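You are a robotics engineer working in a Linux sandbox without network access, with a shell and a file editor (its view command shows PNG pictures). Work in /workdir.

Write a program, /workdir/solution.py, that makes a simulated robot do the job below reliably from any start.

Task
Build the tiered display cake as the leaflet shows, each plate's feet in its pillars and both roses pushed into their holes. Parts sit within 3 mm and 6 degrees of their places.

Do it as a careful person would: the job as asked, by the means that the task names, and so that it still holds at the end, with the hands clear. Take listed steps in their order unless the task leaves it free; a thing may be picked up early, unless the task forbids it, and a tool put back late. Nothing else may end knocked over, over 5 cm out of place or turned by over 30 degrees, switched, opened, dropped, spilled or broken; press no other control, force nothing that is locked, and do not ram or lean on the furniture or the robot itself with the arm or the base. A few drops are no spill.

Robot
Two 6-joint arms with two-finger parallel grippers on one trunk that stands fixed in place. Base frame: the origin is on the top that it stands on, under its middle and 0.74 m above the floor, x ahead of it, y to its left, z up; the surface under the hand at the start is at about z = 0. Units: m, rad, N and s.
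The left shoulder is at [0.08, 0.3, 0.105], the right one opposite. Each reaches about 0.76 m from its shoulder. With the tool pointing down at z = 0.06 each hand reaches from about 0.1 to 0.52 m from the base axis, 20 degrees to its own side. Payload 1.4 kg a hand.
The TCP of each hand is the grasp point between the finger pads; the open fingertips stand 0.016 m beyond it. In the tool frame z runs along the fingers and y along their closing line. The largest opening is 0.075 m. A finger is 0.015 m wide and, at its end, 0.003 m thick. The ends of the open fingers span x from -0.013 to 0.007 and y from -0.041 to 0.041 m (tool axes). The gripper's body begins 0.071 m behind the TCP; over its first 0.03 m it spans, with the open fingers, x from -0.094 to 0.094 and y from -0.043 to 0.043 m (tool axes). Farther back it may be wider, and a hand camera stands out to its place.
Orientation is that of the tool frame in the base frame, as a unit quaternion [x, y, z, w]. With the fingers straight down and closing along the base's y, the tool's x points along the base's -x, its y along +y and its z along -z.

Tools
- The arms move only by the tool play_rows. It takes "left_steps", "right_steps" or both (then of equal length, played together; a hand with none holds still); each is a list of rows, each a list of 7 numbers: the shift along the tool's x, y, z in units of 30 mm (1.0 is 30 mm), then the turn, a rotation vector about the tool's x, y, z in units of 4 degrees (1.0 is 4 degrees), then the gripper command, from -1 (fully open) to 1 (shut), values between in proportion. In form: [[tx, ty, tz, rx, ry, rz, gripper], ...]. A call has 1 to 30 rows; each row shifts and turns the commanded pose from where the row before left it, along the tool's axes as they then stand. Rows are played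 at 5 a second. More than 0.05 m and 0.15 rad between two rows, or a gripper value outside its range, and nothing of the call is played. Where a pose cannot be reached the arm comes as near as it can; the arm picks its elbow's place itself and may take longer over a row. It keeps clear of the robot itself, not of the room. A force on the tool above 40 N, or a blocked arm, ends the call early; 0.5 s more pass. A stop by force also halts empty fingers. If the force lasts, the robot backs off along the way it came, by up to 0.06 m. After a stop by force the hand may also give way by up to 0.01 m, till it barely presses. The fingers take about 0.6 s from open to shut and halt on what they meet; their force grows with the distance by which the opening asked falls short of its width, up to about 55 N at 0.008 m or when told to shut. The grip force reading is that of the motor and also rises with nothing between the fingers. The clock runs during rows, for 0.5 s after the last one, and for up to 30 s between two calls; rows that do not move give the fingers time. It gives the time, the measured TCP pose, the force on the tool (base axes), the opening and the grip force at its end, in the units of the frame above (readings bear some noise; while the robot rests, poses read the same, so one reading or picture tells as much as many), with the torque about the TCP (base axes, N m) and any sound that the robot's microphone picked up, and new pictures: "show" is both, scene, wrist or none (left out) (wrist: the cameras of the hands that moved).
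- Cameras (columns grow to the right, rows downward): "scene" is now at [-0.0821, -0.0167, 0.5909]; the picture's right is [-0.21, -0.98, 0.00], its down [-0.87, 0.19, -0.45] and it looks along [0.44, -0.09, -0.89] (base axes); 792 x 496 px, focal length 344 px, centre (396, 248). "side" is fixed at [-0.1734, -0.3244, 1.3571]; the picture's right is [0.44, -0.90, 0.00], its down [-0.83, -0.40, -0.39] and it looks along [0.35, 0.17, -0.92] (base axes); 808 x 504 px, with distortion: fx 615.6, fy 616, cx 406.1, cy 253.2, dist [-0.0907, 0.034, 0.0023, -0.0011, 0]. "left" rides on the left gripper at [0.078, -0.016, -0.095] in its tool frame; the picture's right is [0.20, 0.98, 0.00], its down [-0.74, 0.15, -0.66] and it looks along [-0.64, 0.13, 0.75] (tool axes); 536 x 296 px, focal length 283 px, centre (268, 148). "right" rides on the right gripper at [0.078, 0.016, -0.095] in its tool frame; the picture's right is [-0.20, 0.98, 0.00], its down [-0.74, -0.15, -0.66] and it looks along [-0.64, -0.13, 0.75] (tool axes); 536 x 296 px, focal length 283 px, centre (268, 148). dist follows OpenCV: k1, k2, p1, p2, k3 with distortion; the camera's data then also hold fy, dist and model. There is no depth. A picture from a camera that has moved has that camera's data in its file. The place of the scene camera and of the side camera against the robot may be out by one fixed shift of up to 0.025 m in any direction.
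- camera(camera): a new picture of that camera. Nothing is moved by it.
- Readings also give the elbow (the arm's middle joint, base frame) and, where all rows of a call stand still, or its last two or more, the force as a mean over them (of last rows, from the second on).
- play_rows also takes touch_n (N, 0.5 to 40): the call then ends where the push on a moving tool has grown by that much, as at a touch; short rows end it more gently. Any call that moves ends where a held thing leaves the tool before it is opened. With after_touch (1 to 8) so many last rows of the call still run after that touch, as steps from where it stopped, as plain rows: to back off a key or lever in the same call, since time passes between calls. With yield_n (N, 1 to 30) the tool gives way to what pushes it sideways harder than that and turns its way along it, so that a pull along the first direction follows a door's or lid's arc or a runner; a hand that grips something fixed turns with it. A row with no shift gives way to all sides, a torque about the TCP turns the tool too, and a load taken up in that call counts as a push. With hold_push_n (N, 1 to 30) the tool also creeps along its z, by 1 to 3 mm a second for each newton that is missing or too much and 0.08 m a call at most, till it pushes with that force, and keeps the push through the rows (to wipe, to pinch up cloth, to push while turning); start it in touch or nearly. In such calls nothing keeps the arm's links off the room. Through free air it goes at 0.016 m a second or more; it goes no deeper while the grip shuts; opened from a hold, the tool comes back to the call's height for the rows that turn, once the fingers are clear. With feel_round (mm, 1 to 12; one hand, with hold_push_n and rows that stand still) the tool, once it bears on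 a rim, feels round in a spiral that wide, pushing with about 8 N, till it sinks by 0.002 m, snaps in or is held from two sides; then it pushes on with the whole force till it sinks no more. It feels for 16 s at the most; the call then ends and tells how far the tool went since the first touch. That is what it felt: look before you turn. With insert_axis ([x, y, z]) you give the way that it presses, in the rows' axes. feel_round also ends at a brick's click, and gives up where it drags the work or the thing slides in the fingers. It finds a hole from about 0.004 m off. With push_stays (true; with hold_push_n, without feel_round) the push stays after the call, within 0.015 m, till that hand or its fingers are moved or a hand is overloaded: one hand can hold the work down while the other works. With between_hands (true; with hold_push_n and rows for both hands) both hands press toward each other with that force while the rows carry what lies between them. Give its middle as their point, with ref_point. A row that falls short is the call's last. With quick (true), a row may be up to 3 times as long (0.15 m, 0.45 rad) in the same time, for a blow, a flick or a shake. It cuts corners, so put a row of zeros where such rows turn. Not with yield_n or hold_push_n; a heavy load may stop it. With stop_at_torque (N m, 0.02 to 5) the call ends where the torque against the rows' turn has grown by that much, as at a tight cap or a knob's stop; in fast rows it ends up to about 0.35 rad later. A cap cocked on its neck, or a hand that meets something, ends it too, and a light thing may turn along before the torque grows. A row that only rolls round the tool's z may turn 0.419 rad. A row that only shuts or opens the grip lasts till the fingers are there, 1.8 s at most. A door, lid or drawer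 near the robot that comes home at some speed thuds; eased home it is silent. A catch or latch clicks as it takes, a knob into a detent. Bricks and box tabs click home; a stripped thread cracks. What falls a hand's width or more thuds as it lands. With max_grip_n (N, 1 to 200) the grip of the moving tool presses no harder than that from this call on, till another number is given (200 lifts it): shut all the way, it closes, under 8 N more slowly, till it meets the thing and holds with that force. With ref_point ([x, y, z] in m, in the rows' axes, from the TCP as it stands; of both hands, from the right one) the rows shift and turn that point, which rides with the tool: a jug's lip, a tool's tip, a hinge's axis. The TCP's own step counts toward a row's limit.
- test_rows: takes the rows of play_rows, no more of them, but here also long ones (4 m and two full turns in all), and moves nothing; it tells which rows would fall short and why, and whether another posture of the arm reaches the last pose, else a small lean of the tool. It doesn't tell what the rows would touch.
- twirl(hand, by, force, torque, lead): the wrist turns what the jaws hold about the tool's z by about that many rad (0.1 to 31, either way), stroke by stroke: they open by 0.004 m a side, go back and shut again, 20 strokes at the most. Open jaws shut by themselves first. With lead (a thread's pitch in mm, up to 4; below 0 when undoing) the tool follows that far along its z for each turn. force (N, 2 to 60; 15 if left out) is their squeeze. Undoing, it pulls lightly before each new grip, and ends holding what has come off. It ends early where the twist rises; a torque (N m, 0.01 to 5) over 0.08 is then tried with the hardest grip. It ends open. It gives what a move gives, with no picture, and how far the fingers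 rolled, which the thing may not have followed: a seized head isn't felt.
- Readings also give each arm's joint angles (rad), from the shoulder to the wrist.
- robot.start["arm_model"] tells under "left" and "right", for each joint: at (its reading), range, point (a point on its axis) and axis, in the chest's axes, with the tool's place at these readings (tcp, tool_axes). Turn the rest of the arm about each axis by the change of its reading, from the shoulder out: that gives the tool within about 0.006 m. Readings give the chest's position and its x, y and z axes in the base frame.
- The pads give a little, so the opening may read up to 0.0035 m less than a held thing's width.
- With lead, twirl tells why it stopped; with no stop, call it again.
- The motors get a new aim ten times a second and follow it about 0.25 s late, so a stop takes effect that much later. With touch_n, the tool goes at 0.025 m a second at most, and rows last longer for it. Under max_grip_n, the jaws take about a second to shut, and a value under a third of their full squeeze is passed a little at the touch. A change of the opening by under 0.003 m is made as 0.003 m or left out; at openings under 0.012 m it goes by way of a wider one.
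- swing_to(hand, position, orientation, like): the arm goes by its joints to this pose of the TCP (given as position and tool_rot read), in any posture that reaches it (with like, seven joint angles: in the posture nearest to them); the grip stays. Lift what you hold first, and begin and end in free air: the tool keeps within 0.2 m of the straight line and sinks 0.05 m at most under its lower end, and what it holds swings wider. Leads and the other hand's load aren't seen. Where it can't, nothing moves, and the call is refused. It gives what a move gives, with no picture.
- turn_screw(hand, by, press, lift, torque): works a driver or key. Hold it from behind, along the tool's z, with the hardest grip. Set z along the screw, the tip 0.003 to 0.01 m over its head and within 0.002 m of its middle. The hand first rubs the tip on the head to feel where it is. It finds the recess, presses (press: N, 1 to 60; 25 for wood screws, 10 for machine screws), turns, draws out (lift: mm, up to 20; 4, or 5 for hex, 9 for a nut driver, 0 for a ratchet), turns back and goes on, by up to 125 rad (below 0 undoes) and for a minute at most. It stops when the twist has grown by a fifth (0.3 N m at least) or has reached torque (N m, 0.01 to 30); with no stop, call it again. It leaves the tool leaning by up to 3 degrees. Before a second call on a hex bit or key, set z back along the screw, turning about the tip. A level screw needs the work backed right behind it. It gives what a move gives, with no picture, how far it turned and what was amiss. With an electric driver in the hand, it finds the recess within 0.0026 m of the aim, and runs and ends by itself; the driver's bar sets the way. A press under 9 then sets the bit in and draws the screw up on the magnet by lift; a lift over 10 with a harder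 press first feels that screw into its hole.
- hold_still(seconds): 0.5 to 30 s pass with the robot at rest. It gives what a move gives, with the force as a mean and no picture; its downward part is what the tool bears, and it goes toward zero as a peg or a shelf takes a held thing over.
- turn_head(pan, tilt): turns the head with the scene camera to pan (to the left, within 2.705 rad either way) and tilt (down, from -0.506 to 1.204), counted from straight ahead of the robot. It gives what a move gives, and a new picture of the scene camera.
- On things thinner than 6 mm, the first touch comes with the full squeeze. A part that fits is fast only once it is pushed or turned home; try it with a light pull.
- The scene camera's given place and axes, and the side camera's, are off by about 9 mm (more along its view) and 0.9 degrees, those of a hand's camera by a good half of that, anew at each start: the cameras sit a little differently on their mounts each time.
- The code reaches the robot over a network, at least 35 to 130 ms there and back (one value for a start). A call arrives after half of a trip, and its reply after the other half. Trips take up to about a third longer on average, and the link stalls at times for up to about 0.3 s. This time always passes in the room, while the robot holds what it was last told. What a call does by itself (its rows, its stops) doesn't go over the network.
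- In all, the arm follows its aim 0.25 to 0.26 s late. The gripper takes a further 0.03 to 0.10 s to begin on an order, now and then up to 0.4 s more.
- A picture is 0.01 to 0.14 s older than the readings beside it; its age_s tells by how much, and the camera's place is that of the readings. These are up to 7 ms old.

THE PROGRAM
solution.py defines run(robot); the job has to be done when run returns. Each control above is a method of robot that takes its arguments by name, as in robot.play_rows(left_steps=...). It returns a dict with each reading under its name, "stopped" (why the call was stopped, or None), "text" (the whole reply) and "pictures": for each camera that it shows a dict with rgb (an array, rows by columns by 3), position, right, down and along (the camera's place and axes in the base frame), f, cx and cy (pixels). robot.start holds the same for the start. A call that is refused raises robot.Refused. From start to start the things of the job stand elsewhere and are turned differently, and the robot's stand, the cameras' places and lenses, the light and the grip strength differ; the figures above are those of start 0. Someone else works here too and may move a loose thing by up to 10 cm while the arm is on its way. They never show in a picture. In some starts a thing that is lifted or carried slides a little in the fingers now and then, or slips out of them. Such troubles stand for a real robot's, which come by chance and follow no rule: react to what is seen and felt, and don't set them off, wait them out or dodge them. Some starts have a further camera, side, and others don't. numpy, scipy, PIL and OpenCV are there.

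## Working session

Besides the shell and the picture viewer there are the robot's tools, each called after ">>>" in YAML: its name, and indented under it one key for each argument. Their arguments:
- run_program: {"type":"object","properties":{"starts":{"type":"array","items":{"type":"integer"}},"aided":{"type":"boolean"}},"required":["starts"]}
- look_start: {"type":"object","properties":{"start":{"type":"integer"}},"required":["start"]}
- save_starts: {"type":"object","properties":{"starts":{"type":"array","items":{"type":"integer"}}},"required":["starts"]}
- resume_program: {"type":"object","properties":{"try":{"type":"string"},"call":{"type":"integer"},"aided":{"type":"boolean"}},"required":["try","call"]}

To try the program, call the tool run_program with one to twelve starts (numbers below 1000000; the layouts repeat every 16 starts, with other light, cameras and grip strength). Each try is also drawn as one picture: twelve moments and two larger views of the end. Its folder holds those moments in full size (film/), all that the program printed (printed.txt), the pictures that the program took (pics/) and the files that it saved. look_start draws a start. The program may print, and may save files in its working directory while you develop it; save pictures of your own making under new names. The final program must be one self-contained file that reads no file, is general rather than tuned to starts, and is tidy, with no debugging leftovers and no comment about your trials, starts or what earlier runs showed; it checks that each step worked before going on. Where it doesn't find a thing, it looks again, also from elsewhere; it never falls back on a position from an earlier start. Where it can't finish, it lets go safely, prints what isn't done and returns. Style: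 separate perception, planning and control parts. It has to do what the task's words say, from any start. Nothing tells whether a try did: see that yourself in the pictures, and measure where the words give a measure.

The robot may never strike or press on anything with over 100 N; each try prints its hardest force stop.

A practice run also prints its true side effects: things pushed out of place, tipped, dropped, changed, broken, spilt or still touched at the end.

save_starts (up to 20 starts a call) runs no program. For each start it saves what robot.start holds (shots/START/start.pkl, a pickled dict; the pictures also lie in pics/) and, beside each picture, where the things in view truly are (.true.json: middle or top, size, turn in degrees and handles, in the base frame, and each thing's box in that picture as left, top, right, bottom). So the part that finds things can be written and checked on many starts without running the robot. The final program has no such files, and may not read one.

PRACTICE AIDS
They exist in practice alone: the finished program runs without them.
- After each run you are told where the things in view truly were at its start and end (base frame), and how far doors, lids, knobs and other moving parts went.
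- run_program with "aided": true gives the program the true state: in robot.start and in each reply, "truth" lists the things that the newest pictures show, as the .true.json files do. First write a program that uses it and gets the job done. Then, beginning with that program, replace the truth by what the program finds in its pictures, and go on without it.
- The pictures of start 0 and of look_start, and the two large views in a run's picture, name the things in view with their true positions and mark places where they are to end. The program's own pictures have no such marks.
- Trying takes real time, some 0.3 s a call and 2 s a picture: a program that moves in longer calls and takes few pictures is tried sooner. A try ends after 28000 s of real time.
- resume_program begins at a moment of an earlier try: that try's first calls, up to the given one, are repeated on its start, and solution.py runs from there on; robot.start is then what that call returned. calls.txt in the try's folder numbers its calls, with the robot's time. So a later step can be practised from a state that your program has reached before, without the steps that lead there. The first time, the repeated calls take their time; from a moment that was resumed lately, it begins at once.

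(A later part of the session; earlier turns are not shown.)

```bash
cd /workdir && cat src/c_view.py src/d_find.py
```

```text
# ======================================================================================
# Perception
# ======================================================================================

def ramp(x, low, high):
    return np.clip((x - low) / (high - low), 0, 1)


class Bulk:
    """The robot's own body as something that blocks the view."""

    def __init__(self, postures):
        """postures: an (ArmModel, joints, finger opening) for each arm."""
        self.centres = np.concatenate([arm.spheres(q, width)[arm.round] for arm, q, width in postures])
        self.radii = np.concatenate([arm.radii[arm.round] for arm, _, _ in postures])
        self.hands = [(inverse(arm.tool(q)), arm.hand_solids(width)) for arm, q, width in postures]

    def hides(self, eye, points):
        rays, towards = unit(points - eye), self.centres - eye
        along = rays @ towards.T
        hidden = (((towards ** 2).sum(1) - along ** 2 < self.radii ** 2) & (along > 1.5 * self.radii)
                  & (along < norm(points - eye)[:, None])).any(1)
        for back, solids in self.hands:
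            speed = np.einsum("spk,nk->nsp", solids[..., :3], (points - eye) @ back[:3, :3].T) + 1e-12
            crossing = (solids[..., 3] - solids[..., :3] @ apply(back, eye[None])[0]) / speed
            enter, leave = np.where(speed < 0, crossing, 0).max(2), np.where(speed > 0, crossing, 1).min(2)
            hidden |= (enter < leave).any(1)
        return hidden


class View:
    """One picture, the camera that took it, and how like each material its pixels are."""

    def __init__(self, picture, frame, bulk, balance=(0.0, 0.0)):
        self.rgb, self.frame, self.bulk, self.balance = picture["rgb"], frame, bulk, balance
        self.focal = picture["f"]
        self.middle = np.array([picture["cx"], picture["cy"]]) - 0.5
        self.size = np.array(self.rgb.shape[1::-1])

    def placed(self, frame):
        view = copy(self)
        view.frame = frame
        return view

    @property
    def eye(self):
        return self.frame[:3, 3]

    def project(self, points):
        local = (points - self.eye) @ self.frame[:3, :3]
        return self.focal * local[..., :2] / np.maximum(local[..., 2:], 1e-3) + self.middle

    def rays(self, pixels):
        flat = (np.asarray(pixels, float) - self.middle) / self.focal
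        return unit(np.concatenate([flat, np.ones_like(flat[..., :1])], -1)) @ self.frame[:3, :3].T

    def on_level(self, pixels, height):
        rays = self.rays(pixels)
        return self.eye + rays * (height - self.eye[2]) / np.minimum(rays[..., 2:], -1e-3)

    def pixel_size(self, point):
        return max((point - self.eye) @ self.frame[:3, 2], 0.02) / self.focal

    def shows(self, points, things=(), border=4):
        """Which points are in the picture and hidden by neither the robot nor the things."""
        pixels = self.project(points)
        seen = ((pixels > border) & (pixels < self.size - 1 - border)).all(1) & ~self.bulk.hides(self.eye, points)
        rays, distance = unit(points - self.eye), norm(points - self.eye)
        for thing in things:
            near = seen & (norm(np.cross(thing.centre - self.eye, rays)) < thing.shape.reach)
            if near.any():
                seen[near] = thing.cast(self.eye, rays[near])[0] > distance[near] - 1 * MM
        return seen

    @cached_property
    def colour(self):
        return cv2.GaussianBlur(self.rgb.astype(np.float32), (0, 0), 0.7)

    @cached_property
    def hue(self):
        """Tint (green to red, the same in light and shade) and warmth (blue to yellow)."""
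        red, green, blue = np.log(self.colour + 4).transpose(2, 0, 1)
        return red - 1.5 * green + 0.5 * blue - self.balance[0], green - blue - self.balance[1]

    def table_balance(self):
        """This camera's colour cast, judged by the table top, which fills most of a view."""
        tint, warmth = self.hue
        table = (warmth < 0.42) & (self.colour[..., 1] > 50)
        table &= tint < np.percentile(tint[table], 20) + 0.07
        return float(np.median(tint[table])) + 0.22, float(np.median(warmth[table])) - 0.26

    @cached_property
    def contrast(self):
        """Brightness and two colour differences, weighted so that colour edges count too."""
        return cv2.transform(self.colour, np.array([[0.33, 0.34, 0.33], [2.0, -3.0, 1.0], [0.4, 0.4, -0.8]]))

    @cached_property
    def likeness(self):
        tint, warmth = self.hue
        light = self.colour.max(2)
        around = cv2.blur(cv2.dilate(light, np.ones((21, 21), np.uint8)), (9, 9))
        maps = np.zeros((VAGUE,) + light.shape, np.float32)
        pale = ramp(tint, -0.15, -0.07) * ramp(tint, 0.26, 0.14) * ramp(warmth, 0.56, 0.4) * ramp(light, 35, 75)
        maps[[WHITE, CREAM, MARBLE]] = np.maximum(pale, ramp(self.colour.min(2), 175, 205))
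        maps[GOLD] = ramp(warmth, 0.33, 0.52) * ramp(tint, 0.25, 0.1) * ramp(light, 25, 55)
        maps[[RIBBON, PETAL]] = ramp(tint, 0.15, 0.38) * ramp(warmth - 0.5 * tint, 0.4, 0.2)
        maps[DARK] = ramp(light / (around + 1), 0.8, 0.5)
        maps[WOOD] = ramp(warmth, 0.35, 0.5) * ramp(tint, 0.0, 0.08)
        maps[LEAF] = (1 - maps[PETAL]) * (1 - maps[WHITE])
        return maps

    def like(self, materials, pixels):
        column, row = np.moveaxis(np.clip(np.rint(pixels).astype(int), 0, self.size - 1), -1, 0)
        return self.likeness[materials, row, column]


class Outline:
    """The edges that a thing should show in a view."""

    def __init__(self, thing, view, others=(), spacing=3.0):
        size = view.pixel_size(thing.centre)
        points, across, before, beyond = thing.shape.edges(thing.local(view.eye), spacing * size)
        points, across = apply(thing.frame, points), across @ thing.frame[:3, :3].T
        seen = view.shows(points, others)
        self.view, self.share = view, seen.sum() / max(len(seen), 1)
        self.points, self.before, self.beyond = points[seen], before[seen], beyond[seen]
        self.pixels = view.project(self.points)
        self.normals = unit(across[seen] @ view.frame[:3, :2])

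    def agreement(self, pixels, step=1.6):
        """How well the colours on both sides suit each edge, were it at these pixels."""
        aside, before, beyond = step * self.normals[:, None], self.before[:, None], self.beyond[:, None]
        outside = self.view.like(np.where(beyond == OPEN, before, beyond), pixels + aside)
        return self.view.like(before, pixels - aside) * np.where(beyond == OPEN, 1 - 0.7 * outside, outside)

    def best_shift(self, reach, stride=2):
        """The shift in the picture at which the colours agree best, and how well they do."""
        steps = stride * np.arange(-(reach // stride), reach // stride + 1)
        shifts = np.c_[tuple(grid(steps, steps))]
        scores = self.agreement(self.pixels[:, None] + shifts, max(1.6, stride)).mean(0)
        best = np.argmax(scores - 0.02 * (norm(shifts) / reach) ** 2)
        return shifts[best], scores[best]

    def measure(self, reach):
        """For each edge, how far along its normal the picture has it, and how plainly."""
        offsets = np.arange(-reach - 1, reach + 1.01, 0.5)
        pixels = self.pixels[:, None] + offsets[:, None] * self.normals[:, None]
        along = (self.normals[:, ::-1] * [1, -1])[:, None]
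        colours = sum(cv2.remap(self.view.contrast, (pixels + side * along).astype(np.float32), None,
                                cv2.INTER_CUBIC, borderMode=cv2.BORDER_REPLICATE) for side in (-0.7, 0.7)) / 2
        slope = norm(np.gradient(colours, 0.5, axis=1))
        left, middle, right = slope[:, :-2], slope[:, 1:-1], slope[:, 2:]
        plain = middle ** 2 / (middle ** 2 + 7.0 ** 2) * (0.1 + 0.9 * self.agreement(pixels[:, 1:-1]))
        plain *= (middle >= left) & (middle > right)
        pick = np.arange(len(plain)), np.argmax(
            plain * middle ** 0.25 * np.exp(-0.5 * (offsets[1:-1] / reach) ** 2), 1)
        fine = np.clip((right - left)[pick] / (2 * (2 * middle - left - right)[pick] + 1e-6), -1, 1)
        return offsets[1:-1][pick[1]] + 0.5 * fine, plain[pick]


def near(frame, metres, radians, axes=np.eye(3)):
    """A belief that a pose is about this one, give or take so much along and about the axes."""
    spread = np.r_[np.broadcast_to(metres, 3), np.broadcast_to(radians, 3)]
    return lambda other: (gap(frame, other).reshape(2, 3) @ axes).ravel() / spread


def slide(thing, view, reach, others=(), normal=UP):
    """The thing moved within a plane, by up to reach, to where its colours agree best."""
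    outline = Outline(thing, view, others, spacing=5)
    if len(outline.points) < 8:
        return replace(thing, score=0.0)
    pixels = max(int(reach / view.pixel_size(thing.centre)), 2)
    moved, score = outline.best_shift(pixels, max(pixels // 12, 1 + (pixels > 4)))
    ray = view.rays(view.project(thing.centre) + moved)
    centre = view.eye + ray * ((thing.centre - view.eye) @ normal) / (ray @ normal)
    return replace(thing, frame=shift(centre - thing.centre) @ thing.frame, score=score)


def fit(thing, views, belief, others=(), reaches=(6, 4, 2.5, 2), slack=1.5):
    """Refines a thing's pose until its edges lie on those in the views.

    belief gives the scaled errors of a pose by what was known before; slack is how many pixels
    a later view may be off against the first. The result's score tells how plainly the views show it there.
    """
    frame, faults = thing.frame, np.zeros((len(views), 3))
    firmness = 1 / np.array([1e-3, 1e-3, 0.1] + [slack, slack, 0.1] * (len(views) - 1))
    for reach in reaches:
        rows, misses, plainness = [np.zeros((0, 6 + faults.size))], [[]], [[]]
        for n, view in enumerate(views):
            outline = Outline(replace(thing, frame=frame), view, others)
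            if not len(outline.points):
                continue
            by_faults = np.zeros((len(outline.points),) + faults.shape)
            by_faults[:, n] = np.c_[outline.normals, outline.beyond == OPEN]
            outline.pixels = outline.pixels + faults[n, :2] + by_faults[:, n, 2:] * faults[n, 2] * outline.normals
            local = (outline.points - view.eye) @ view.frame[:3, :3]
            slope = np.c_[outline.normals, -(outline.normals * local[:, :2]).sum(1) / local[:, 2]]
            slope = view.focal * slope / local[:, 2:] @ view.frame[:3, :3].T
            rows.append(np.c_[slope, np.cross(outline.points - frame[:3, 3], slope), by_faults.reshape(len(slope), -1)])
            miss, plain = outline.measure(reach)
            misses.append(miss)
            plainness.append(plain)
        rows, misses, plainness = (np.concatenate(x) for x in (rows, misses, plainness))
        if len(rows) < 12:
            return replace(thing, score=0.0)
        doubt = belief(frame)
        doubt_rows = np.array([belief(nudge(frame, d)) - doubt for d in 1e-5 * np.eye(6)]).T / 1e-5
        known = np.diag(np.r_[np.ones(6), firmness ** 2])
        known[:6, :6] += doubt_rows.T @ doubt_rows
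        pull = -np.r_[doubt_rows.T @ doubt, firmness ** 2 * faults.ravel()]
        left = misses
        for scale in reach * np.array([0.7, 0.4, 0.3]):
            weights = plainness / (1 + (left / scale) ** 2) / 0.7 ** 2
            information = rows.T @ (weights[:, None] * rows) + known
            step = np.linalg.solve(information, rows.T @ (weights * misses) + pull)
            left = misses - rows @ step
        frame, faults = nudge(frame, step[:6]), faults + step[6:].reshape(-1, 3)
    return replace(thing, frame=frame, score=float(np.mean(plainness * np.exp(-0.5 * (left / 1.2) ** 2))),
                   covariance=np.linalg.inv(information)[:6, :6])


# The stretch of table (x, y) on which things are looked for.
AREA = np.array([[-0.06, -0.68], [0.62, 0.6]])


def best(things):
    return max(things, key=lambda thing: thing.score, default=None)


def area_spots(spacing):
    return np.c_[tuple(grid(*(np.arange(low, high, spacing) for low, high in AREA.T), [0.0]))]


def find_fixture(shape, view, yaws, height=0.0, lean=0.0, others=(), unsure=0.001):
    """Searches the whole table for a large thing that stands at a known height."""
    base = pose(turn(1, lean), UP * height)
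    mark = apply(base, (shape.middle if lean else UP * shape.top)[None])
    spots = area_spots(0.05)
    spots = spots[view.shows(spots + mark, others) & (view.like(shape.material, view.project(spots + mark)) > 0.5)]
    guesses = [slide(Thing(shape, pose(turn(2, yaw), spot) @ base), view, 0.035, others)
               for spot in spots for yaw in yaws]
    guesses.sort(key=lambda thing: -thing.score)
    return best(fit(guess, [view], near(guess.frame, [0.02, 0.02, unsure], [unsure, unsure, 0.2]), others, (10, 7, 4, 2.5, 2))
                for guess in guesses[:4])


def resting_poses(shape, spot):
    """The ways in which a small part can rest with its middle over a spot."""
    for tilt in np.array((0, 54, 84, 180) if shape is ROSE else (0, 90, 180)) * DEG:
        radius, height = (shape.profile - shape.middle[1:]).T
        lift = (radius * np.sin(tilt) - height * np.cos(tilt)).max()
        for azimuth in np.arange(0, 360, 30 if shape is ROSE else 15) * DEG if 0 < tilt < 3 else [0.0]:
            yield axis_frame(ring(np.sin(tilt), np.cos(tilt), azimuth), spot + UP * lift) @ shift(-shape.middle)


def resting_belief(thing, height=3 * MM):
    """A belief that a part keeps its tilt and height, which gives way to plain evidence."""
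    def belief(frame):
        moved = Thing(thing.shape, frame).centre - thing.centre
        turned = gap(thing.frame, frame)[3:]
        firm = np.r_[moved[2] / height, turned[:2] / (1.5 * DEG)]
        return np.r_[moved[:2] / 0.01, turned[2] / 0.3, 2 * np.arcsinh(firm / 2)]
    return belief


def part_name(thing, view):
    if thing.shape is not ROSE:
        return "tall pillar" if thing.shape is TALL else "short pillar"
    column, row = np.rint(view.project(thing.at(UP * 0.012))).astype(int)
    half = int(0.016 / view.pixel_size(thing.centre))
    patch = np.s_[max(row - half, 0):row + half, max(column - half, 0):column + half]
    weights = view.likeness[PETAL][patch] * view.colour[patch][..., 0] + 1e-6
    return "red rose" if np.average(view.hue[0][patch], weights=weights) > 1.15 else "pink rose"


def find_parts(view, fixtures, support, farthest=1.0):
    """The pillars and roses that a view shows. support gives the height of what lies under a spot."""
    step = 2
    pixels = np.stack(np.meshgrid(*(np.arange(0, n, step) for n in view.size)), -1)
    ground = view.on_level(pixels, 0.012)
    inside = ((ground[..., :2] > AREA[0]) & (ground[..., :2] < AREA[1])).all(-1) & (norm(ground - view.eye) < farthest)
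    found = []
    for material, shapes in ((PETAL, [ROSE]), (WHITE, [TALL, SHORT])):
        mask = inside & (view.likeness[material, ::step, ::step] > 0.6)
        blocked = np.zeros_like(mask)
        blocked[mask] = ~view.shows(view.on_level(pixels[mask], -0.001), fixtures + found)
        mask &= ~ndimage.binary_dilation(blocked, iterations=2)
        for _ in range(16):
            thickness = ndimage.distance_transform_edt(mask) * step * norm(ground - view.eye) / view.focal
            seed = np.unravel_index(np.argmax(ndimage.gaussian_filter(thickness, 1)), mask.shape)
            if thickness[seed] < 4 * MM:
                break
            around = mask & (norm(ground - ground[seed]) < 0.03)
            part = explain_patch([view], pixels[around].mean(0), shapes, fixtures + found, support(ground[seed]))
            mask &= norm(ground - ground[seed]) > 0.01
            if part.score > 0.42 and all(norm(part.centre - other.centre) > 0.014 for other in found):
                found.append(part)
                covered = np.zeros_like(mask)
                covered[mask] = part.cast(view.eye, view.rays(pixels[mask]))[1] != OPEN
                mask &= ~ndimage.binary_dilation(covered, iterations=2)
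    return found


def explain_patch(views, pixel, shapes, others, level):
    """The part and pose that best account for a patch of the first view, and suit the other views."""
    guesses = []
    for shape in shapes:
        for frame in resting_poses(shape, UP * level):
            guess = Thing(shape, frame)
            guess = guess.moved(shift(views[0].on_level(pixel, guess.centre[2]) - guess.centre))
            guess = slide(guess, views[0], 0.018, others)
            guess.score += sum(slide(guess, view, 2.5 * MM, others).score for view in views[1:])
            guesses.append(guess)
    guesses.sort(key=lambda thing: -thing.score)
    fits = [fit(guess, views, resting_belief(guess), others, (4, 2.5, 1.5)) for guess in guesses[:5]]
    return best(replace(part, score=part.score * min(1.0, 0.3 + Outline(part, views[0], others).share),
                        name=part_name(part, views[0])) for part in fits)
```

```bash
cd /workdir && cat src/e_calibrate.py src/f_space.py src/g_plan.py
```

```text
def find_fingertips(views, model, width):
    """The pixels of both fingertips: the ends of what is dark in all of a hand's pictures."""
    zoom, camera = 4, views[0].placed(model.mount)
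    light = np.mean([view.colour[..., 1] for view in views], 0)
    around = cv2.blur(cv2.morphologyEx(light, cv2.MORPH_CLOSE, np.ones((45, 45), np.uint8)), (9, 9))
    dark = cv2.resize(light / around, None, fx=zoom, fy=zoom) < 0.56
    pixels = (np.stack(np.meshgrid(*map(np.arange, dark.shape[::-1])), -1) + 0.5) / zoom - 0.5
    expected = camera.project(model.fingertips(width))
    across = unit(expected[0] - expected[1])
    upward, tips = np.array([across[1], -across[0]]), []
    for guess in expected:
        labels, count = ndimage.label(dark & (norm(pixels - guess) < 50))
        if not count:
            return None
        finger = pixels[labels == 1 + np.argmax(np.bincount(labels.ravel())[1:])]
        height = finger @ upward
        tips.append(finger[height > height.max() - 2].mean(0) + upward)
    return np.array(tips)


class Calibration:
    """Finds each arm's joint offsets and camera mount from its pictures of the bottom tier."""

    SPREAD = np.r_[[8 * MM] * 3, [1 * DEG] * 3, DEG * np.array([1, 1, 1, 3, 2, 2]), [5 * MM] * 3, [0.6 * DEG] * 3]

    def __init__(self, models, cake):
        self.models, self.first_guess, self.cake = models, cake, cake
        self.mounts = [model.mount for model in models]
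        self.sightings = {model: [] for model in models}
        self.tips = {}
        self.values = np.zeros(3 + len(models) * len(self.SPREAD))

    def add(self, model, q, view, cake):
        to_camera = np.kron(np.eye(2), view.frame[:3, :3].T)
        covariance = to_camera @ cake.covariance @ to_camera.T + np.diag(np.repeat([0.4 * MM, 0.1 * DEG], 3) ** 2)
        self.sightings[model].append((q, inverse(view.frame) @ cake.frame, np.linalg.inv(np.linalg.cholesky(covariance))))

    def errors(self, values):
        """Applies the values to the models, and tells how badly they then explain what was seen."""
        self.cake = replace(self.cake, frame=nudge(self.first_guess.frame, np.r_[0.03 * values[:2], 0, 0, 0, 0.03 * values[2]]))
        errors = []
        for model, mount, x in zip(self.models, self.mounts, values[3:].reshape(len(self.models), -1) * self.SPREAD):
            model.base, model.offsets, model.mount = nudge(model.nominal_base, x[:6]), x[6:12], nudge(mount, x[12:])
            if self.sightings[model]:
                q, seen, scale = map(np.array, zip(*self.sightings[model]))
                expected = inverse(model.tool(q) @ model.mount) @ self.cake.frame
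                errors += list(np.einsum("nij,nj->ni", scale, gap(seen, expected)))
            if model in self.tips:
                view, width, pixels = self.tips[model]
                errors += list((view.placed(model.mount).project(model.fingertips(width)) - pixels) / 0.7)
        return np.r_[values, 3 * np.arcsinh(np.concatenate(errors) / 3)]

    def solve(self):
        self.values = least_squares(self.errors, self.values, ftol=1e-4).x
        return float(np.sqrt(np.mean(self.errors(self.values)[len(self.values):] ** 2)))


# ======================================================================================
# Planning
# ======================================================================================

WIDEST = 0.075
POLE = [Thing(drum(50, 0, 75), shift([0.0, 0.0, 0.0])), Thing(drum(30, 0, 600), shift([-0.02, 0.0, 0.0])),
        Thing(drum(110, 500, 700), shift([-0.06, 0.0, 0.0]))]
ARM_PLATES = [Thing(Board((76, 200, 6), VAGUE), shift([0.05, y, 0.0])) for y in (0.3, -0.3)]


class Space:
    """All that one arm, with a given opening and load, has to keep clear of."""

    # The gap wanted at close work by the base, upper arm, forearm, wrist, hand, fingers and load.
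    WANTED = MM * np.array([1, 15, 15, 15, 12, 5, 5])
    FARTHEST = 0.68

    def __init__(self, model, things, other_arm, width=WIDEST, load=None, floor=0.0):
        self.model, self.things, self.other_arm = model, list(things) + POLE + ARM_PLATES, other_arm
        self.width, self.load, self.floor = width, load, floor
        self.radii, self.group = model.radii, model.group
        if load:
            self.radii = np.r_[self.radii, load.shape.spheres[1]]
            self.group = np.r_[self.group, np.full(len(load.shape.spheres[1]), 6)]

    def spheres(self, q):
        centres = self.model.spheres(q, self.width)
        if not self.load:
            return centres
        return np.concatenate([centres, apply(self.model.tool(q), self.load.at(self.load.shape.spheres[0]))], -2)

    def gaps(self, q):
        """For each posture, the gap between each sphere of the arm and what is nearest to it."""
        centres = self.spheres(np.atleast_2d(q))
        floor = np.where(self.group > 1, self.floor, 0) - 3.5 * MM * (self.group == 5)
        gaps = np.minimum(centres[..., 2] - floor, self.FARTHEST - centres[..., 0])
        for thing in self.things:
            close = ((centres - thing.centre) ** 2).sum(-1) < (thing.shape.reach + self.radii + 0.03) ** 2
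            if close.any():
                gaps[close] = np.minimum(gaps[close], thing.shape.distance(thing.local(centres[close])))
        own = self.group < 2
        for which, others, radii in [(self.group > 2, centres[:, own], self.radii[own]),
                                     *([(self.group > 0, *self.other_arm)] if self.other_arm else [])]:
            gaps[:, which] = np.minimum(gaps[:, which], (distances(centres[:, which], others) - radii).min(-1))
        return np.where(self.group > 0, gaps - self.radii, 1.0)

    def crowded(self, q):
        """Whether the other arm would be in the way of work in this posture."""
        return (distances(self.spheres(q), self.other_arm[0]) - self.other_arm[1] - self.radii[:, None]).min() < 0.06

    def room(self, q, wanted=None):
        """For each posture, the tightest gap as a share of the gap wanted; below 0 if out of reach."""
        q = np.atleast_2d(q)
        wanted = self.WANTED[self.group] if wanted is None else wanted
        room = np.full(len(q), -9.0)
        usable = np.flatnonzero(self.model.slack(q) > 0.03)
        for first in range(0, len(usable), 200):
            some = usable[first:first + 200]
            room[some] = (self.gaps(q[some]) / wanted).min(1)
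        return room

    def route(self, start, goal, margin=0.022):
        """Corners of a way through joint space that stays clear, or None (RRT-connect)."""
        ends = np.array([start, goal])
        end_gaps, end_centres = self.gaps(ends), self.spheres(ends)

        def free(a, b):
            q = np.linspace(a, b, 2 + int(np.abs(b - a).max() / 0.035))
            eased = end_gaps[:, None] - 2 * MM + 0.1 * norm(self.spheres(q) - end_centres[:, None])
            return (self.gaps(q) >= np.minimum(eased.min(0), margin)).all()

        if free(start, goal):
            return [goal]
        random, trees = np.random.default_rng(0), [[[start]], [[goal]]]
        for attempt in range(1500):
            grown, other = trees[attempt % 2], trees[1 - attempt % 2]
            target = np.clip(start + random.random() * (goal - start) + random.normal(0, 0.3 + attempt / 500, 6),
                             self.model.LOW + [0.1, 0.1, 0.6, 0.1, 0.1, 0.1], self.model.HIGH - 0.1)
            branch = min(grown, key=lambda way: norm(way[-1] - target))
            corner = branch[-1] + (target - branch[-1]) * min(1.0, random.uniform(0.1, 0.7) / norm(target - branch[-1]))
            if not free(branch[-1], corner):
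                continue
            grown.append(branch + [corner])
            rest = min(other, key=lambda way: norm(way[-1] - corner))
            if free(corner, rest[-1]):
                way = (grown[-1] + rest[::-1])[::1 if attempt % 2 == 0 else -1]
                corners, at = [], 0
                while at < len(way) - 1:
                    at = next(n for n in range(len(way) - 1, at, -1) if n == at + 1 or free(way[at], way[n]))
                    corners.append(way[at])
                return corners
        return None


def distances(a, b):
    """Distances between all points of a and all points of b."""
    squares = (a ** 2).sum(-1)[..., None] + (b ** 2).sum(-1)[..., None, :] - 2 * a @ np.swapaxes(b, -1, -2)
    return np.sqrt(np.maximum(squares, 0))


def effort(q, start):
    return norm((q - start) * [1, 1, 1, 0.6, 0.6, 0.4])


def viewpoints(space, target, ranges, elevations, margin=0.025):
    """Postures in which the hand's camera has the target ahead of the fingers, and its poses there."""
    azimuth, elevation, distance, roll = grid(np.arange(0, 360, 20) * DEG, np.array(elevations) * DEG, ranges,
                                              np.arange(0, 360, 30) * DEG)
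    outward = ring(np.cos(elevation), np.sin(elevation), azimuth)
    cameras = axis_frame(-outward, target + distance[:, None] * outward) @ pose(turn(2, roll) @ turn(0, -9 * DEG))
    q = space.model.solve(cameras @ inverse(space.model.mount))
    good = (space.room(q, margin) > 1) & (space.model.slack(q) > 0.08)
    return q[good], cameras[good]


def varied(postures, count, start):
    """Some postures that differ as much as they can, in an order that keeps the ways short."""
    chosen = [postures[np.argmin(effort(postures, start))]]
    while len(chosen) < min(count, len(postures)):
        chosen.append(postures[np.argmax(effort(postures[:, None], np.array(chosen)).min(1))])
    while chosen:
        start = chosen.pop(int(np.argmin(effort(np.array(chosen), start))))
        yield start


@dataclass(frozen=True)
class Hold:
    """A way to hold a pillar or a rose: where on its axis, and how the fingers lean from it."""
    height: float
    diameter: float
    lean: float
    pad: tuple
    on_top: bool

    def tools(self, azimuths):
        """The tool's poses in the part's frame."""
        return pose(turn(2, azimuths) @ turn(1, np.pi - self.lean), UP * self.height) @ shift(-np.array(self.pad))


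def holds_for(shape):
    leans = np.arange(-170, 181, 10) * DEG
    if shape is ROSE:
        return [Hold(11 * MM, 0.033, lean, (-1 * MM, 0, 4 * MM), True) for lean in leans]
    shaft_pad = (-3 * MM, 0, 0.0175 - shape.radius)
    return ([Hold(shape.top - 5 * MM, 2 * shape.radius, lean, (0, 0, max(7 * MM, shaft_pad[2])), True) for lean in leans]
            + [Hold(17.5 * MM if shape is SHORT else 19 * MM, 2 * shape.radius, lean, shaft_pad, False)
               for lean in leans if abs(np.sin(lean)) > 0.7])


@dataclass
class Move:
    """A planned pose of a hand, reached along a straight line from a posture a little way off."""
    cost: float
    tool: np.ndarray
    away: np.ndarray
    opening: float = WIDEST
    hold: Hold = None

    def before(self, share=1.0):
        return shift(share * self.away) @ self.tool


def cheapest(moves):
    return min((move for move in moves if move and move.cost < 1e3), key=lambda move: move.cost, default=None)


def strain(space, tools, away, shares=(0.0, 0.35, 1.0)):
    """A cost for working at each tool pose and on the line away from it: 0 if roomy, infinite if impossible."""
    q = np.array([space.model.solve(shift(share * away) @ tools) for share in shares])
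    slack = space.model.slack(q).min(0)
    cost = np.where(slack > 0.04, 2 * ramp(slack, 0.2, 0.04), np.inf)
    room = np.ones(len(cost))
    for postures in q:
        open_ = np.isfinite(cost) & (room > -0.4)
        room[open_] = np.minimum(room[open_], space.room(postures[open_]))
    return np.where(room > -0.4, cost + 6 * (1 - room) ** 2, np.inf)


STIFFNESS = np.array([80.0, 80.0, 80.0, 10.0, 10.0, 10.0])
AZIMUTHS = np.arange(0, 360, 10) * DEG


def yielding(model, q, point, force):
    """How far the soft joints give way when the tool exerts a force at a point."""
    return model.torques(q, point, force) / STIFFNESS


def plan_seating(space, seat, load):
    """The best way round to bring a pillar or rose, held as it is, down into a hole."""
    tools = seat @ pose(turn(2, AZIMUTHS)) @ inverse(load.frame)
    away = seat[:3, 2] * 0.035
    cost = strain(space, tools, away)
    q = np.nan_to_num(space.model.solve(tools))
    pushing = yielding(space.model, q, seat[:3, 3], -20 * UP)
    cost += 10 * norm(pushing) + 3 * ramp(space.model.slack(q + pushing), 0.05, -0.05)
    return cheapest([Move(cost.min(), tools[cost.argmin()], away, space.width)])


def plan_picking(space_for, part, prospects):
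    """The best grasp on a loose part. prospects: what each hold would cost from there on."""
    frame, moves = axis_frame(part.axis, part.frame[:3, 3]), []
    for hold, later in prospects.items():
        tools = frame @ hold.tools(AZIMUTHS)
        tools = tools[(tools[:, 2, 2] < -0.2) & (np.abs(tools[:, 2, 1]) < 0.3)]
        if not len(tools) or not np.isfinite(later):
            continue
        away = 0.04 * unit(UP - tools[:, :3, 2])
        for spare, penalty in ((16 * MM, 0.0), (7 * MM, 1.5)):
            cost = strain(space_for(hold.diameter + spare), tools, away) + 5 * np.abs(tools[:, 2, 1]) + tools[:, 2, 2]
            n = cost.argmin()
            moves.append(Move(cost[n] + penalty + later, tools[n], away[n], hold.diameter + spare, hold))
    return cheapest(moves)
```

```bash
cd /workdir && cat src/h_control.py src/i_scene.py dev/dbg.py dev/build.py
```

```text
# ======================================================================================
# Control
# ======================================================================================

class Setback(Exception):
    """A step did not go as planned; the job looks again and tries anew."""


class Arm:
    """Moves one arm through rows, and corrects the lag of its soft joints by the readings."""

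    BACKLASH = DEG * np.array([0.2, 0.45, 0.35, 0.4, 0.5, 0.4])

    def __init__(self, rig, hand):
        self.rig, self.hand, self.model = rig, hand, ArmModel(hand)
        self.model.mount = inverse(self.read_pose) @ picture_frame(rig.robot.start["pictures"][hand])
        self.aim, self.heading = self.q, np.zeros(6)
        self.opening = self.width
        self.load = None

    def read(self, name):
        return np.array(self.rig.reading[f"{self.hand}_{name}"])

    @property
    def read_pose(self):
        return pose(Rotation.from_quat(self.read("tool_rot")).as_matrix(), self.read("position"))

    @property
    def q(self):
        q = self.model.solve(self.read_pose, nominal=True)
        return q if np.isfinite(q).all() else self.model.joints(self.read("joint angles"))

    @property
    def tool(self):
        return self.model.tool(self.q)

    @property
    def width(self):
        return float(self.read("width"))

    @property
    def held(self):
        return self.load.moved(self.tool)

    def anchor(self):
        """Makes the robot's commanded pose and this arm's idea of it one and the same."""
        self.aim = self.q
        try:
            self.rig.reading = self.rig.robot.swing_to(
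                hand=self.hand, position=self.read("position").tolist(), orientation=self.read("tool_rot").tolist(),
                like=self.read("joint angles").tolist())
        except self.rig.robot.Refused:
            pass

    def play(self, corners, pace=0.01, rest=0, **options):
        """Goes through the joint corners at up to pace metres a row, and then rests for some rows."""
        aims = [self.aim]
        for corner in corners:
            steps = gap(*(self.model.tool(np.linspace(aims[-1], corner, 21))[part] for part in (np.s_[:-1], np.s_[1:])))
            length = 20 * max(norm(steps[:, :3]).max(), norm(steps[:, 3:]).max() / 4)
            change = corner - aims[-1]
            self.heading = np.where(np.abs(change) > 1e-4, np.sign(change), self.heading)
            aims += list(np.linspace(aims[-1], corner, 2 + int(length / pace))[1:])
        aims += [aims[-1]] * rest
        tools = self.model.tool(np.array(aims), nominal=True)
        steps = gap(np.eye(4), inverse(tools[:-1]) @ tools[1:]) / np.repeat([0.03, 4 * DEG], 3)
        rows = np.c_[steps, np.full(len(steps), np.clip(1 - 2 * self.opening / WIDEST, -1, 1))].round(9)
        for first in range(0, len(rows), 30):
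            self.rig.reading = self.rig.robot.play_rows(**{f"{self.hand}_steps": rows[first:first + 30].tolist()}, **options)
            stopped = self.rig.reading["stopped"]
            if stopped:
                self.anchor()
                raise Setback(f"the {self.hand} arm was stopped: {stopped}")
        self.aim = aims[-1]

    def travel(self, space, goal, pace=0.03):
        corners = space.route(self.q, goal) or space.route(self.q, goal, margin=0.008)
        if not corners:
            raise Setback(f"the {self.hand} arm has no clear way")
        eased = []
        for start, end in zip([self.aim] + corners, corners):
            share = min(0.3, 0.03 / max(np.abs(end - start).max(), 1e-6))
            eased += [start + k * (end - start) for k in (share, 1 - 2 * share, 1 - 0.5 * share, 1)]
        self.play(eased, pace, rest=1)

    def glide(self, goal, pace=0.008, **options):
        """Moves the tool along a straight line, keeping the lead that the command has on it."""
        start = self.tool
        way = gap(start, goal)
        count = 1 + int(max(norm(way[:3]), norm(way[3:]) / 4) / pace)
        q = self.model.solve(np.array([nudge(start, way * n / count) for n in range(1, count + 1)]))
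        if not (self.model.slack(q) > -0.02).all():
            raise Setback(f"a straight move of the {self.hand} arm leaves its reach")
        self.play(q + np.clip(self.aim - self.q, -0.02, 0.02), 1.2 * pace, **options)

    def settle(self, goal, tolerance=0.4 * MM, point=np.zeros(3)):
        """Corrects the command until the tool, and above all a point on it, rests at the goal."""
        q = self.model.solve(goal)
        for _ in range(5):
            miss = gap(self.tool @ shift(point), goal @ shift(point))
            if not tolerance < max(norm(miss[:3]), norm(miss[3:]) / 20) < 0.02:
                break
            change = np.where(np.abs(q - self.q) > 0.03 * DEG, q - self.q, 0)
            self.play([self.aim + change - self.heading * self.BACKLASH * (change * self.heading < 0)], rest=1)

    def reach(self, goal, pace=0.008, **settling):
        self.glide(goal, pace)
        self.settle(goal, **settling)

    def open(self, width=WIDEST):
        self.opening, self.load = width, None
        if abs(self.width - width) > 2 * MM:
            self.play([], rest=2, max_grip_n=200)

    def grip(self, force):
        self.opening = 0.0
        self.play([], rest=4, max_grip_n=force)
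        return self.width

    def feel(self):
        self.play([], rest=3)
        return self.read("mean force")


def picture_frame(picture):
    axes = np.c_[picture["right"], picture["down"], picture["along"]]
    return pose(Rotation.from_matrix(axes).as_matrix(), picture["position"])


class Rig:
    """The robot: its two arms and its cameras."""

    def __init__(self, robot):
        self.robot, self.reading = robot, robot.start
        self.left, self.right = self.arms = [Arm(self, hand) for hand in HANDS]
        self.balances = {name: View(robot.start["pictures"][name], None, None).table_balance()
                         for name in HANDS + ("scene",)}

    def other(self, arm):
        return self.right if arm is self.left else self.left

    def look(self, arm=None):
        """A new view from an arm's camera, or from the head's."""
        name = arm.hand if arm else "scene"
        picture = self.robot.camera(camera=name)["pictures"][name]
        frame = arm.tool @ arm.model.mount if arm else picture_frame(picture)
        return View(picture, frame, Bulk([(a.model, a.q, a.width) for a in self.arms]), self.balances[name])


# ======================================================================================
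# The job
# ======================================================================================

class Bench:
    """Keeps track of what is where, by looking with the cameras."""

    def __init__(self, rig):
        self.rig = rig
        self.tiers = {}
        self.furniture = {}
        self.loose, self.seated = [], []
        self.floor = 0.1

    @property
    def fixtures(self):
        return list(self.tiers.values()) + list(self.furniture.values()) + self.seated

    @property
    def things(self):
        return self.fixtures + self.loose

    def besides(self, *ignored):
        return [thing for thing in self.things if thing not in ignored]

    @staticmethod
    def bulk_of(arm):
        space = Space(arm.model, [], None, arm.width, arm.load)
        return space.spheres(arm.q), space.radii

    def space(self, arm, ignored=(), alone=False, **changes):
        settings = dict(width=arm.width, load=arm.load, floor=self.floor) | changes
        return Space(arm.model, self.besides(*ignored), None if alone else self.bulk_of(self.rig.other(arm)), **settings)

    def go(self, arm, q, ignored=()):
        other = self.rig.other(arm)
        if not other.load and Space(arm.model, [], self.bulk_of(other), arm.width, arm.load).crowded(q):
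            self.park(other)
        heavy = arm.load and arm.load.shape in STANDS
        arm.travel(self.space(arm, ignored), q, 0.012 if heavy else 0.03)

    def park(self, arm):
        side = arm.model.side
        q = arm.model.solve(pose(turn(2, 0.3 * side) @ turn(1, 135 * DEG), [0.25, 0.38 * side, 0.27]), nominal=True)
        if effort(arm.q, q) > 0.05:
            self.go(arm, q)

    def overview(self):
        """Finds the bottom tier, the leaflet and the rack in a picture from the head."""
        view = self.rig.look()
        seen = find_fixture(BOTTOM, view, np.arange(-45, 45, 15) * DEG, unsure=0.012)
        if not seen or seen.score < 0.5:
            raise Setback("the bottom tier is not in sight")
        level = pose(turn(2, np.arctan2(seen.frame[1, 0], seen.frame[0, 0])), seen.frame[:3, 3] * [1, 1, 0])
        cake = self.tiers.setdefault(BOTTOM, replace(seen, frame=level, name="bottom tier"))
        view.frame = cake.frame @ inverse(seen.frame) @ view.frame
        for shape, yaws, lean in ((LEAFLET, range(-30, 31, 6), LEAFLET_LEAN), (RACK, range(-90, 90, 10), 0)):
            found = find_fixture(shape, view, np.array(yaws) * DEG, lean=lean, others=[cake])
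            if found and found.score > 0.4:
                self.furniture[shape] = found
        return view

    def calibrate(self):
        calibration = Calibration([arm.model for arm in self.rig.arms], self.tiers[BOTTOM])
        for arm in self.rig.arms:
            postures, _ = viewpoints(self.space(arm), self.tiers[BOTTOM].at(UP * BOTTOM.top), (0.2, 0.26, 0.32),
                                     (40, 55, 70, 85), margin=0.04)
            views = []
            for q in varied(postures[arm.model.slack(postures) > 0.15], 10, arm.q):
                self.go(arm, q)
                views.append(self.rig.look(arm))
                guess = slide(self.tiers[BOTTOM], views[-1], 0.06 if len(calibration.sightings[arm.model]) < 3 else 0.02)
                seen = fit(guess, views[-1:], near(guess.frame, 0.02, 0.06), reaches=(12, 8, 5, 3, 2))
                if seen.score > 0.6:
                    calibration.add(arm.model, arm.q, views[-1], seen)
                    tips = find_fingertips(views, arm.model, arm.width) if len(views) > 3 else None
                    if tips is not None:
                        calibration.tips[arm.model] = views[-1], arm.width, tips
                    misfit = calibration.solve()
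                    self.tiers[BOTTOM] = calibration.cake
                note("cal", arm.hand, guess.score, seen.score, misfit, view=views[-1], things=[seen])  #D
            self.park(arm)
            if len(calibration.sightings[arm.model]) < 6 or misfit > 2.5:
                raise Setback(f"the {arm.hand} camera's pictures of the bottom tier do not agree")
        note("calibrated", calibration.values, self.tiers[BOTTOM].frame[:3, 3])  #D

    def support(self, spot):
        """The height of what a part would lie on at a spot."""
        rack = self.furniture.get(RACK)
        return RACK.top if rack and RACK.distance(rack.local(spot) * [1, 1, 0] + RACK.middle) < -8 * MM else 0.0

    def watch(self, arm, target, ranges, elevations, sights=None, dislike=None, ignored=()):
        """Takes a picture of a target from the handiest place that has a clear sight of it."""
        sights = target[None] if sights is None else sights
        other = self.rig.other(arm)
        postures, cameras = viewpoints(self.space(arm, alone=not other.load), target, ranges, elevations)
        cost = 0.3 * effort(postures, arm.q) + 4 * norm(cameras[:, :3, 3] - target)
        cost += dislike(unit(cameras[:, :3, 3] - target)) if dislike else 0
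        choices = []
        for n in np.argsort(cost)[:150]:
            bodies = [(arm.model, postures[n], arm.width)] + [(other.model, other.q, other.width)] * bool(other.load)
            view = View(self.rig.robot.start["pictures"][arm.hand], cameras[n], Bulk(bodies))
            choices.append((cost[n] + 4 * (1 - view.shows(sights, self.besides(*ignored)).mean()), n))
            if choices[-1][0] == cost[n]:
                break
        if not choices:
            raise Setback(f"the {arm.hand} camera cannot get a sight of the place")
        self.go(arm, postures[min(choices)[1]])
        return self.rig.look(arm)

    def take_stock(self, view, farthest):
        """Replaces what is known of the loose parts by what a view shows of them."""
        found = find_parts(view, self.fixtures, self.support, farthest)
        note("stock", found, view=view, things=found, others=self.fixtures)  #D

        def outdated(part):
            in_sight = Outline(part, view, self.fixtures).share > 0.9 and norm(part.centre - view.eye) < farthest - 0.03
            return in_sight or any(norm(part.centre - new.centre) < 0.03 and (new.shape is ROSE) == (part.shape is ROSE)
                                   for new in found)
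        self.loose = [part for part in self.loose if not outdated(part)] + found
        return found

    def find_tiers(self):
        arm, cake = self.rig.right, self.tiers[BOTTOM]
        view = self.watch(arm, cake.centre + [0.06, -0.25, 0.03], (0.3, 0.34), (60, 75, 85), dislike=lambda d: -3 * d[:, 2])
        for shape, name in ((MIDDLE, "middle tier"), (TOP, "top tier")):
            tier = find_fixture(shape, view, np.arange(-45, 45, 15) * DEG if shape is MIDDLE else [0.0], STAND_HEIGHT, others=self.fixtures)
            note("tier", tier, view=view, things=[tier])  #D
            self.tiers[shape] = replace(tier, name=name)
            self.furniture[STANDS[shape]] = Thing(STANDS[shape], tier.frame)

import pickle, time, traceback, os, re
np.set_printoptions(precision=4, suppress=True, linewidth=220)
_N = [0]; RIG = []; TRUTH = []
def _fmt(a):
    if isinstance(a, (float, np.floating)): return '%.4g' % a
    if isinstance(a, Thing): return '<%s %s tilt %.1f az %.0f s %.2f>' % (a.name, a.centre, np.degrees(np.arccos(np.clip(a.axis[2], -1, 1))), np.degrees(np.arctan2(a.axis[1], a.axis[0])), a.score)
    if isinstance(a, list): return '[' + ' '.join(map(_fmt, a)) + ']'
    return str(a)
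SHAPES = lambda: {k: v for k, v in globals().items() if isinstance(v, Shape)} | {'S0': STANDS[MIDDLE], 'S1': STANDS[TOP]}
def _pack(t): return (next((k for k, v in SHAPES().items() if v is t.shape), None), t.frame, t.name, t.score)
def note(*a, view=None, things=(), others=()):
    tag = ''
    for v in ([] if view is None else view if isinstance(view, list) else [view]):
        _N[0] += 1; tag += ' #%d' % _N[0]
        with open('views.pkl', 'ab') as f:
            pickle.dump(dict(n=_N[0], png=cv2.imencode('.png', v.rgb)[1], q=v.q, widths=v.widths, tag=str(a[0]), call=v.call, cam=v.cam, frame=v.frame, f=v.focal, middle=v.middle, balance=v.balance, bulk=v.bulk.__dict__, truth=v.truth, things=[_pack(t) for t in things if t], others=[_pack(t) for t in others]), f)
    with open('log.txt', 'a') as f: print('c%d' % RIG[0].calls, *map(_fmt, a), tag, file=f)
class Counted:
    def __init__(s, robot): s.r = robot; s.calls = 0; s.start = robot.start; s.Refused = robot.Refused; s.truth = robot.start.get('truth'); RIG[:] = [s]
    def __getattr__(s, n):
        def call(**k):
            s.calls += 1; o = getattr(s.r, n)(**k); s.last = o
            if n == 'camera': s.truth = o.get('truth')
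            extra = [l for l in o['text'].split('\n') if re.search(r'sound|click|thud|short|keeps clear|crack', l) and 'pillar' not in l]
            if o.get('stopped') or extra: note('!!', n, o.get('stopped'), extra)
            return o
        return call
_look = Rig.look
def look(self, arm=None):
    v = _look(self, arm); v.call = RIG[0].calls; v.cam = arm.hand if arm else 'scene'; v.truth = RIG[0].truth; v.q = [a.q for a in self.arms]; v.widths = [a.width for a in self.arms]; return v
Rig.look = look
def true_near(p):
    T = RIG[0].truth or []
    t = min(T, key=lambda t: norm(p - np.array(t['centre'])), default=None)
    return t and 'TRUE %s %s tilt %s yaw %s' % (t['name'], t['centre'], t['tilt'], t['yaw'])
import glob,sys,re
src=''.join(open(f).read() for f in sorted(glob.glob('/workdir/src/*.py')))
if sys.argv[1:]==['final']:
    src=''.join(l for l in src.splitlines(True) if not l.rstrip().endswith('#D'))
else:
    src+=open('/workdir/dev/dbg.py').read()+''.join(open(f).read() for f in sys.argv[1:])+'''
_run=run
def run(robot):
    t=time.process_time()
    try: _run(Counted(robot))
    except Exception: note(traceback.format_exc()); print(traceback.format_exc()[-600:])
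    note('cpu',time.process_time()-t)
'''
compile(src,'solution.py','exec'); open('/workdir/solution.py','w').write(src); print(len(src.splitlines()),'lines')
```

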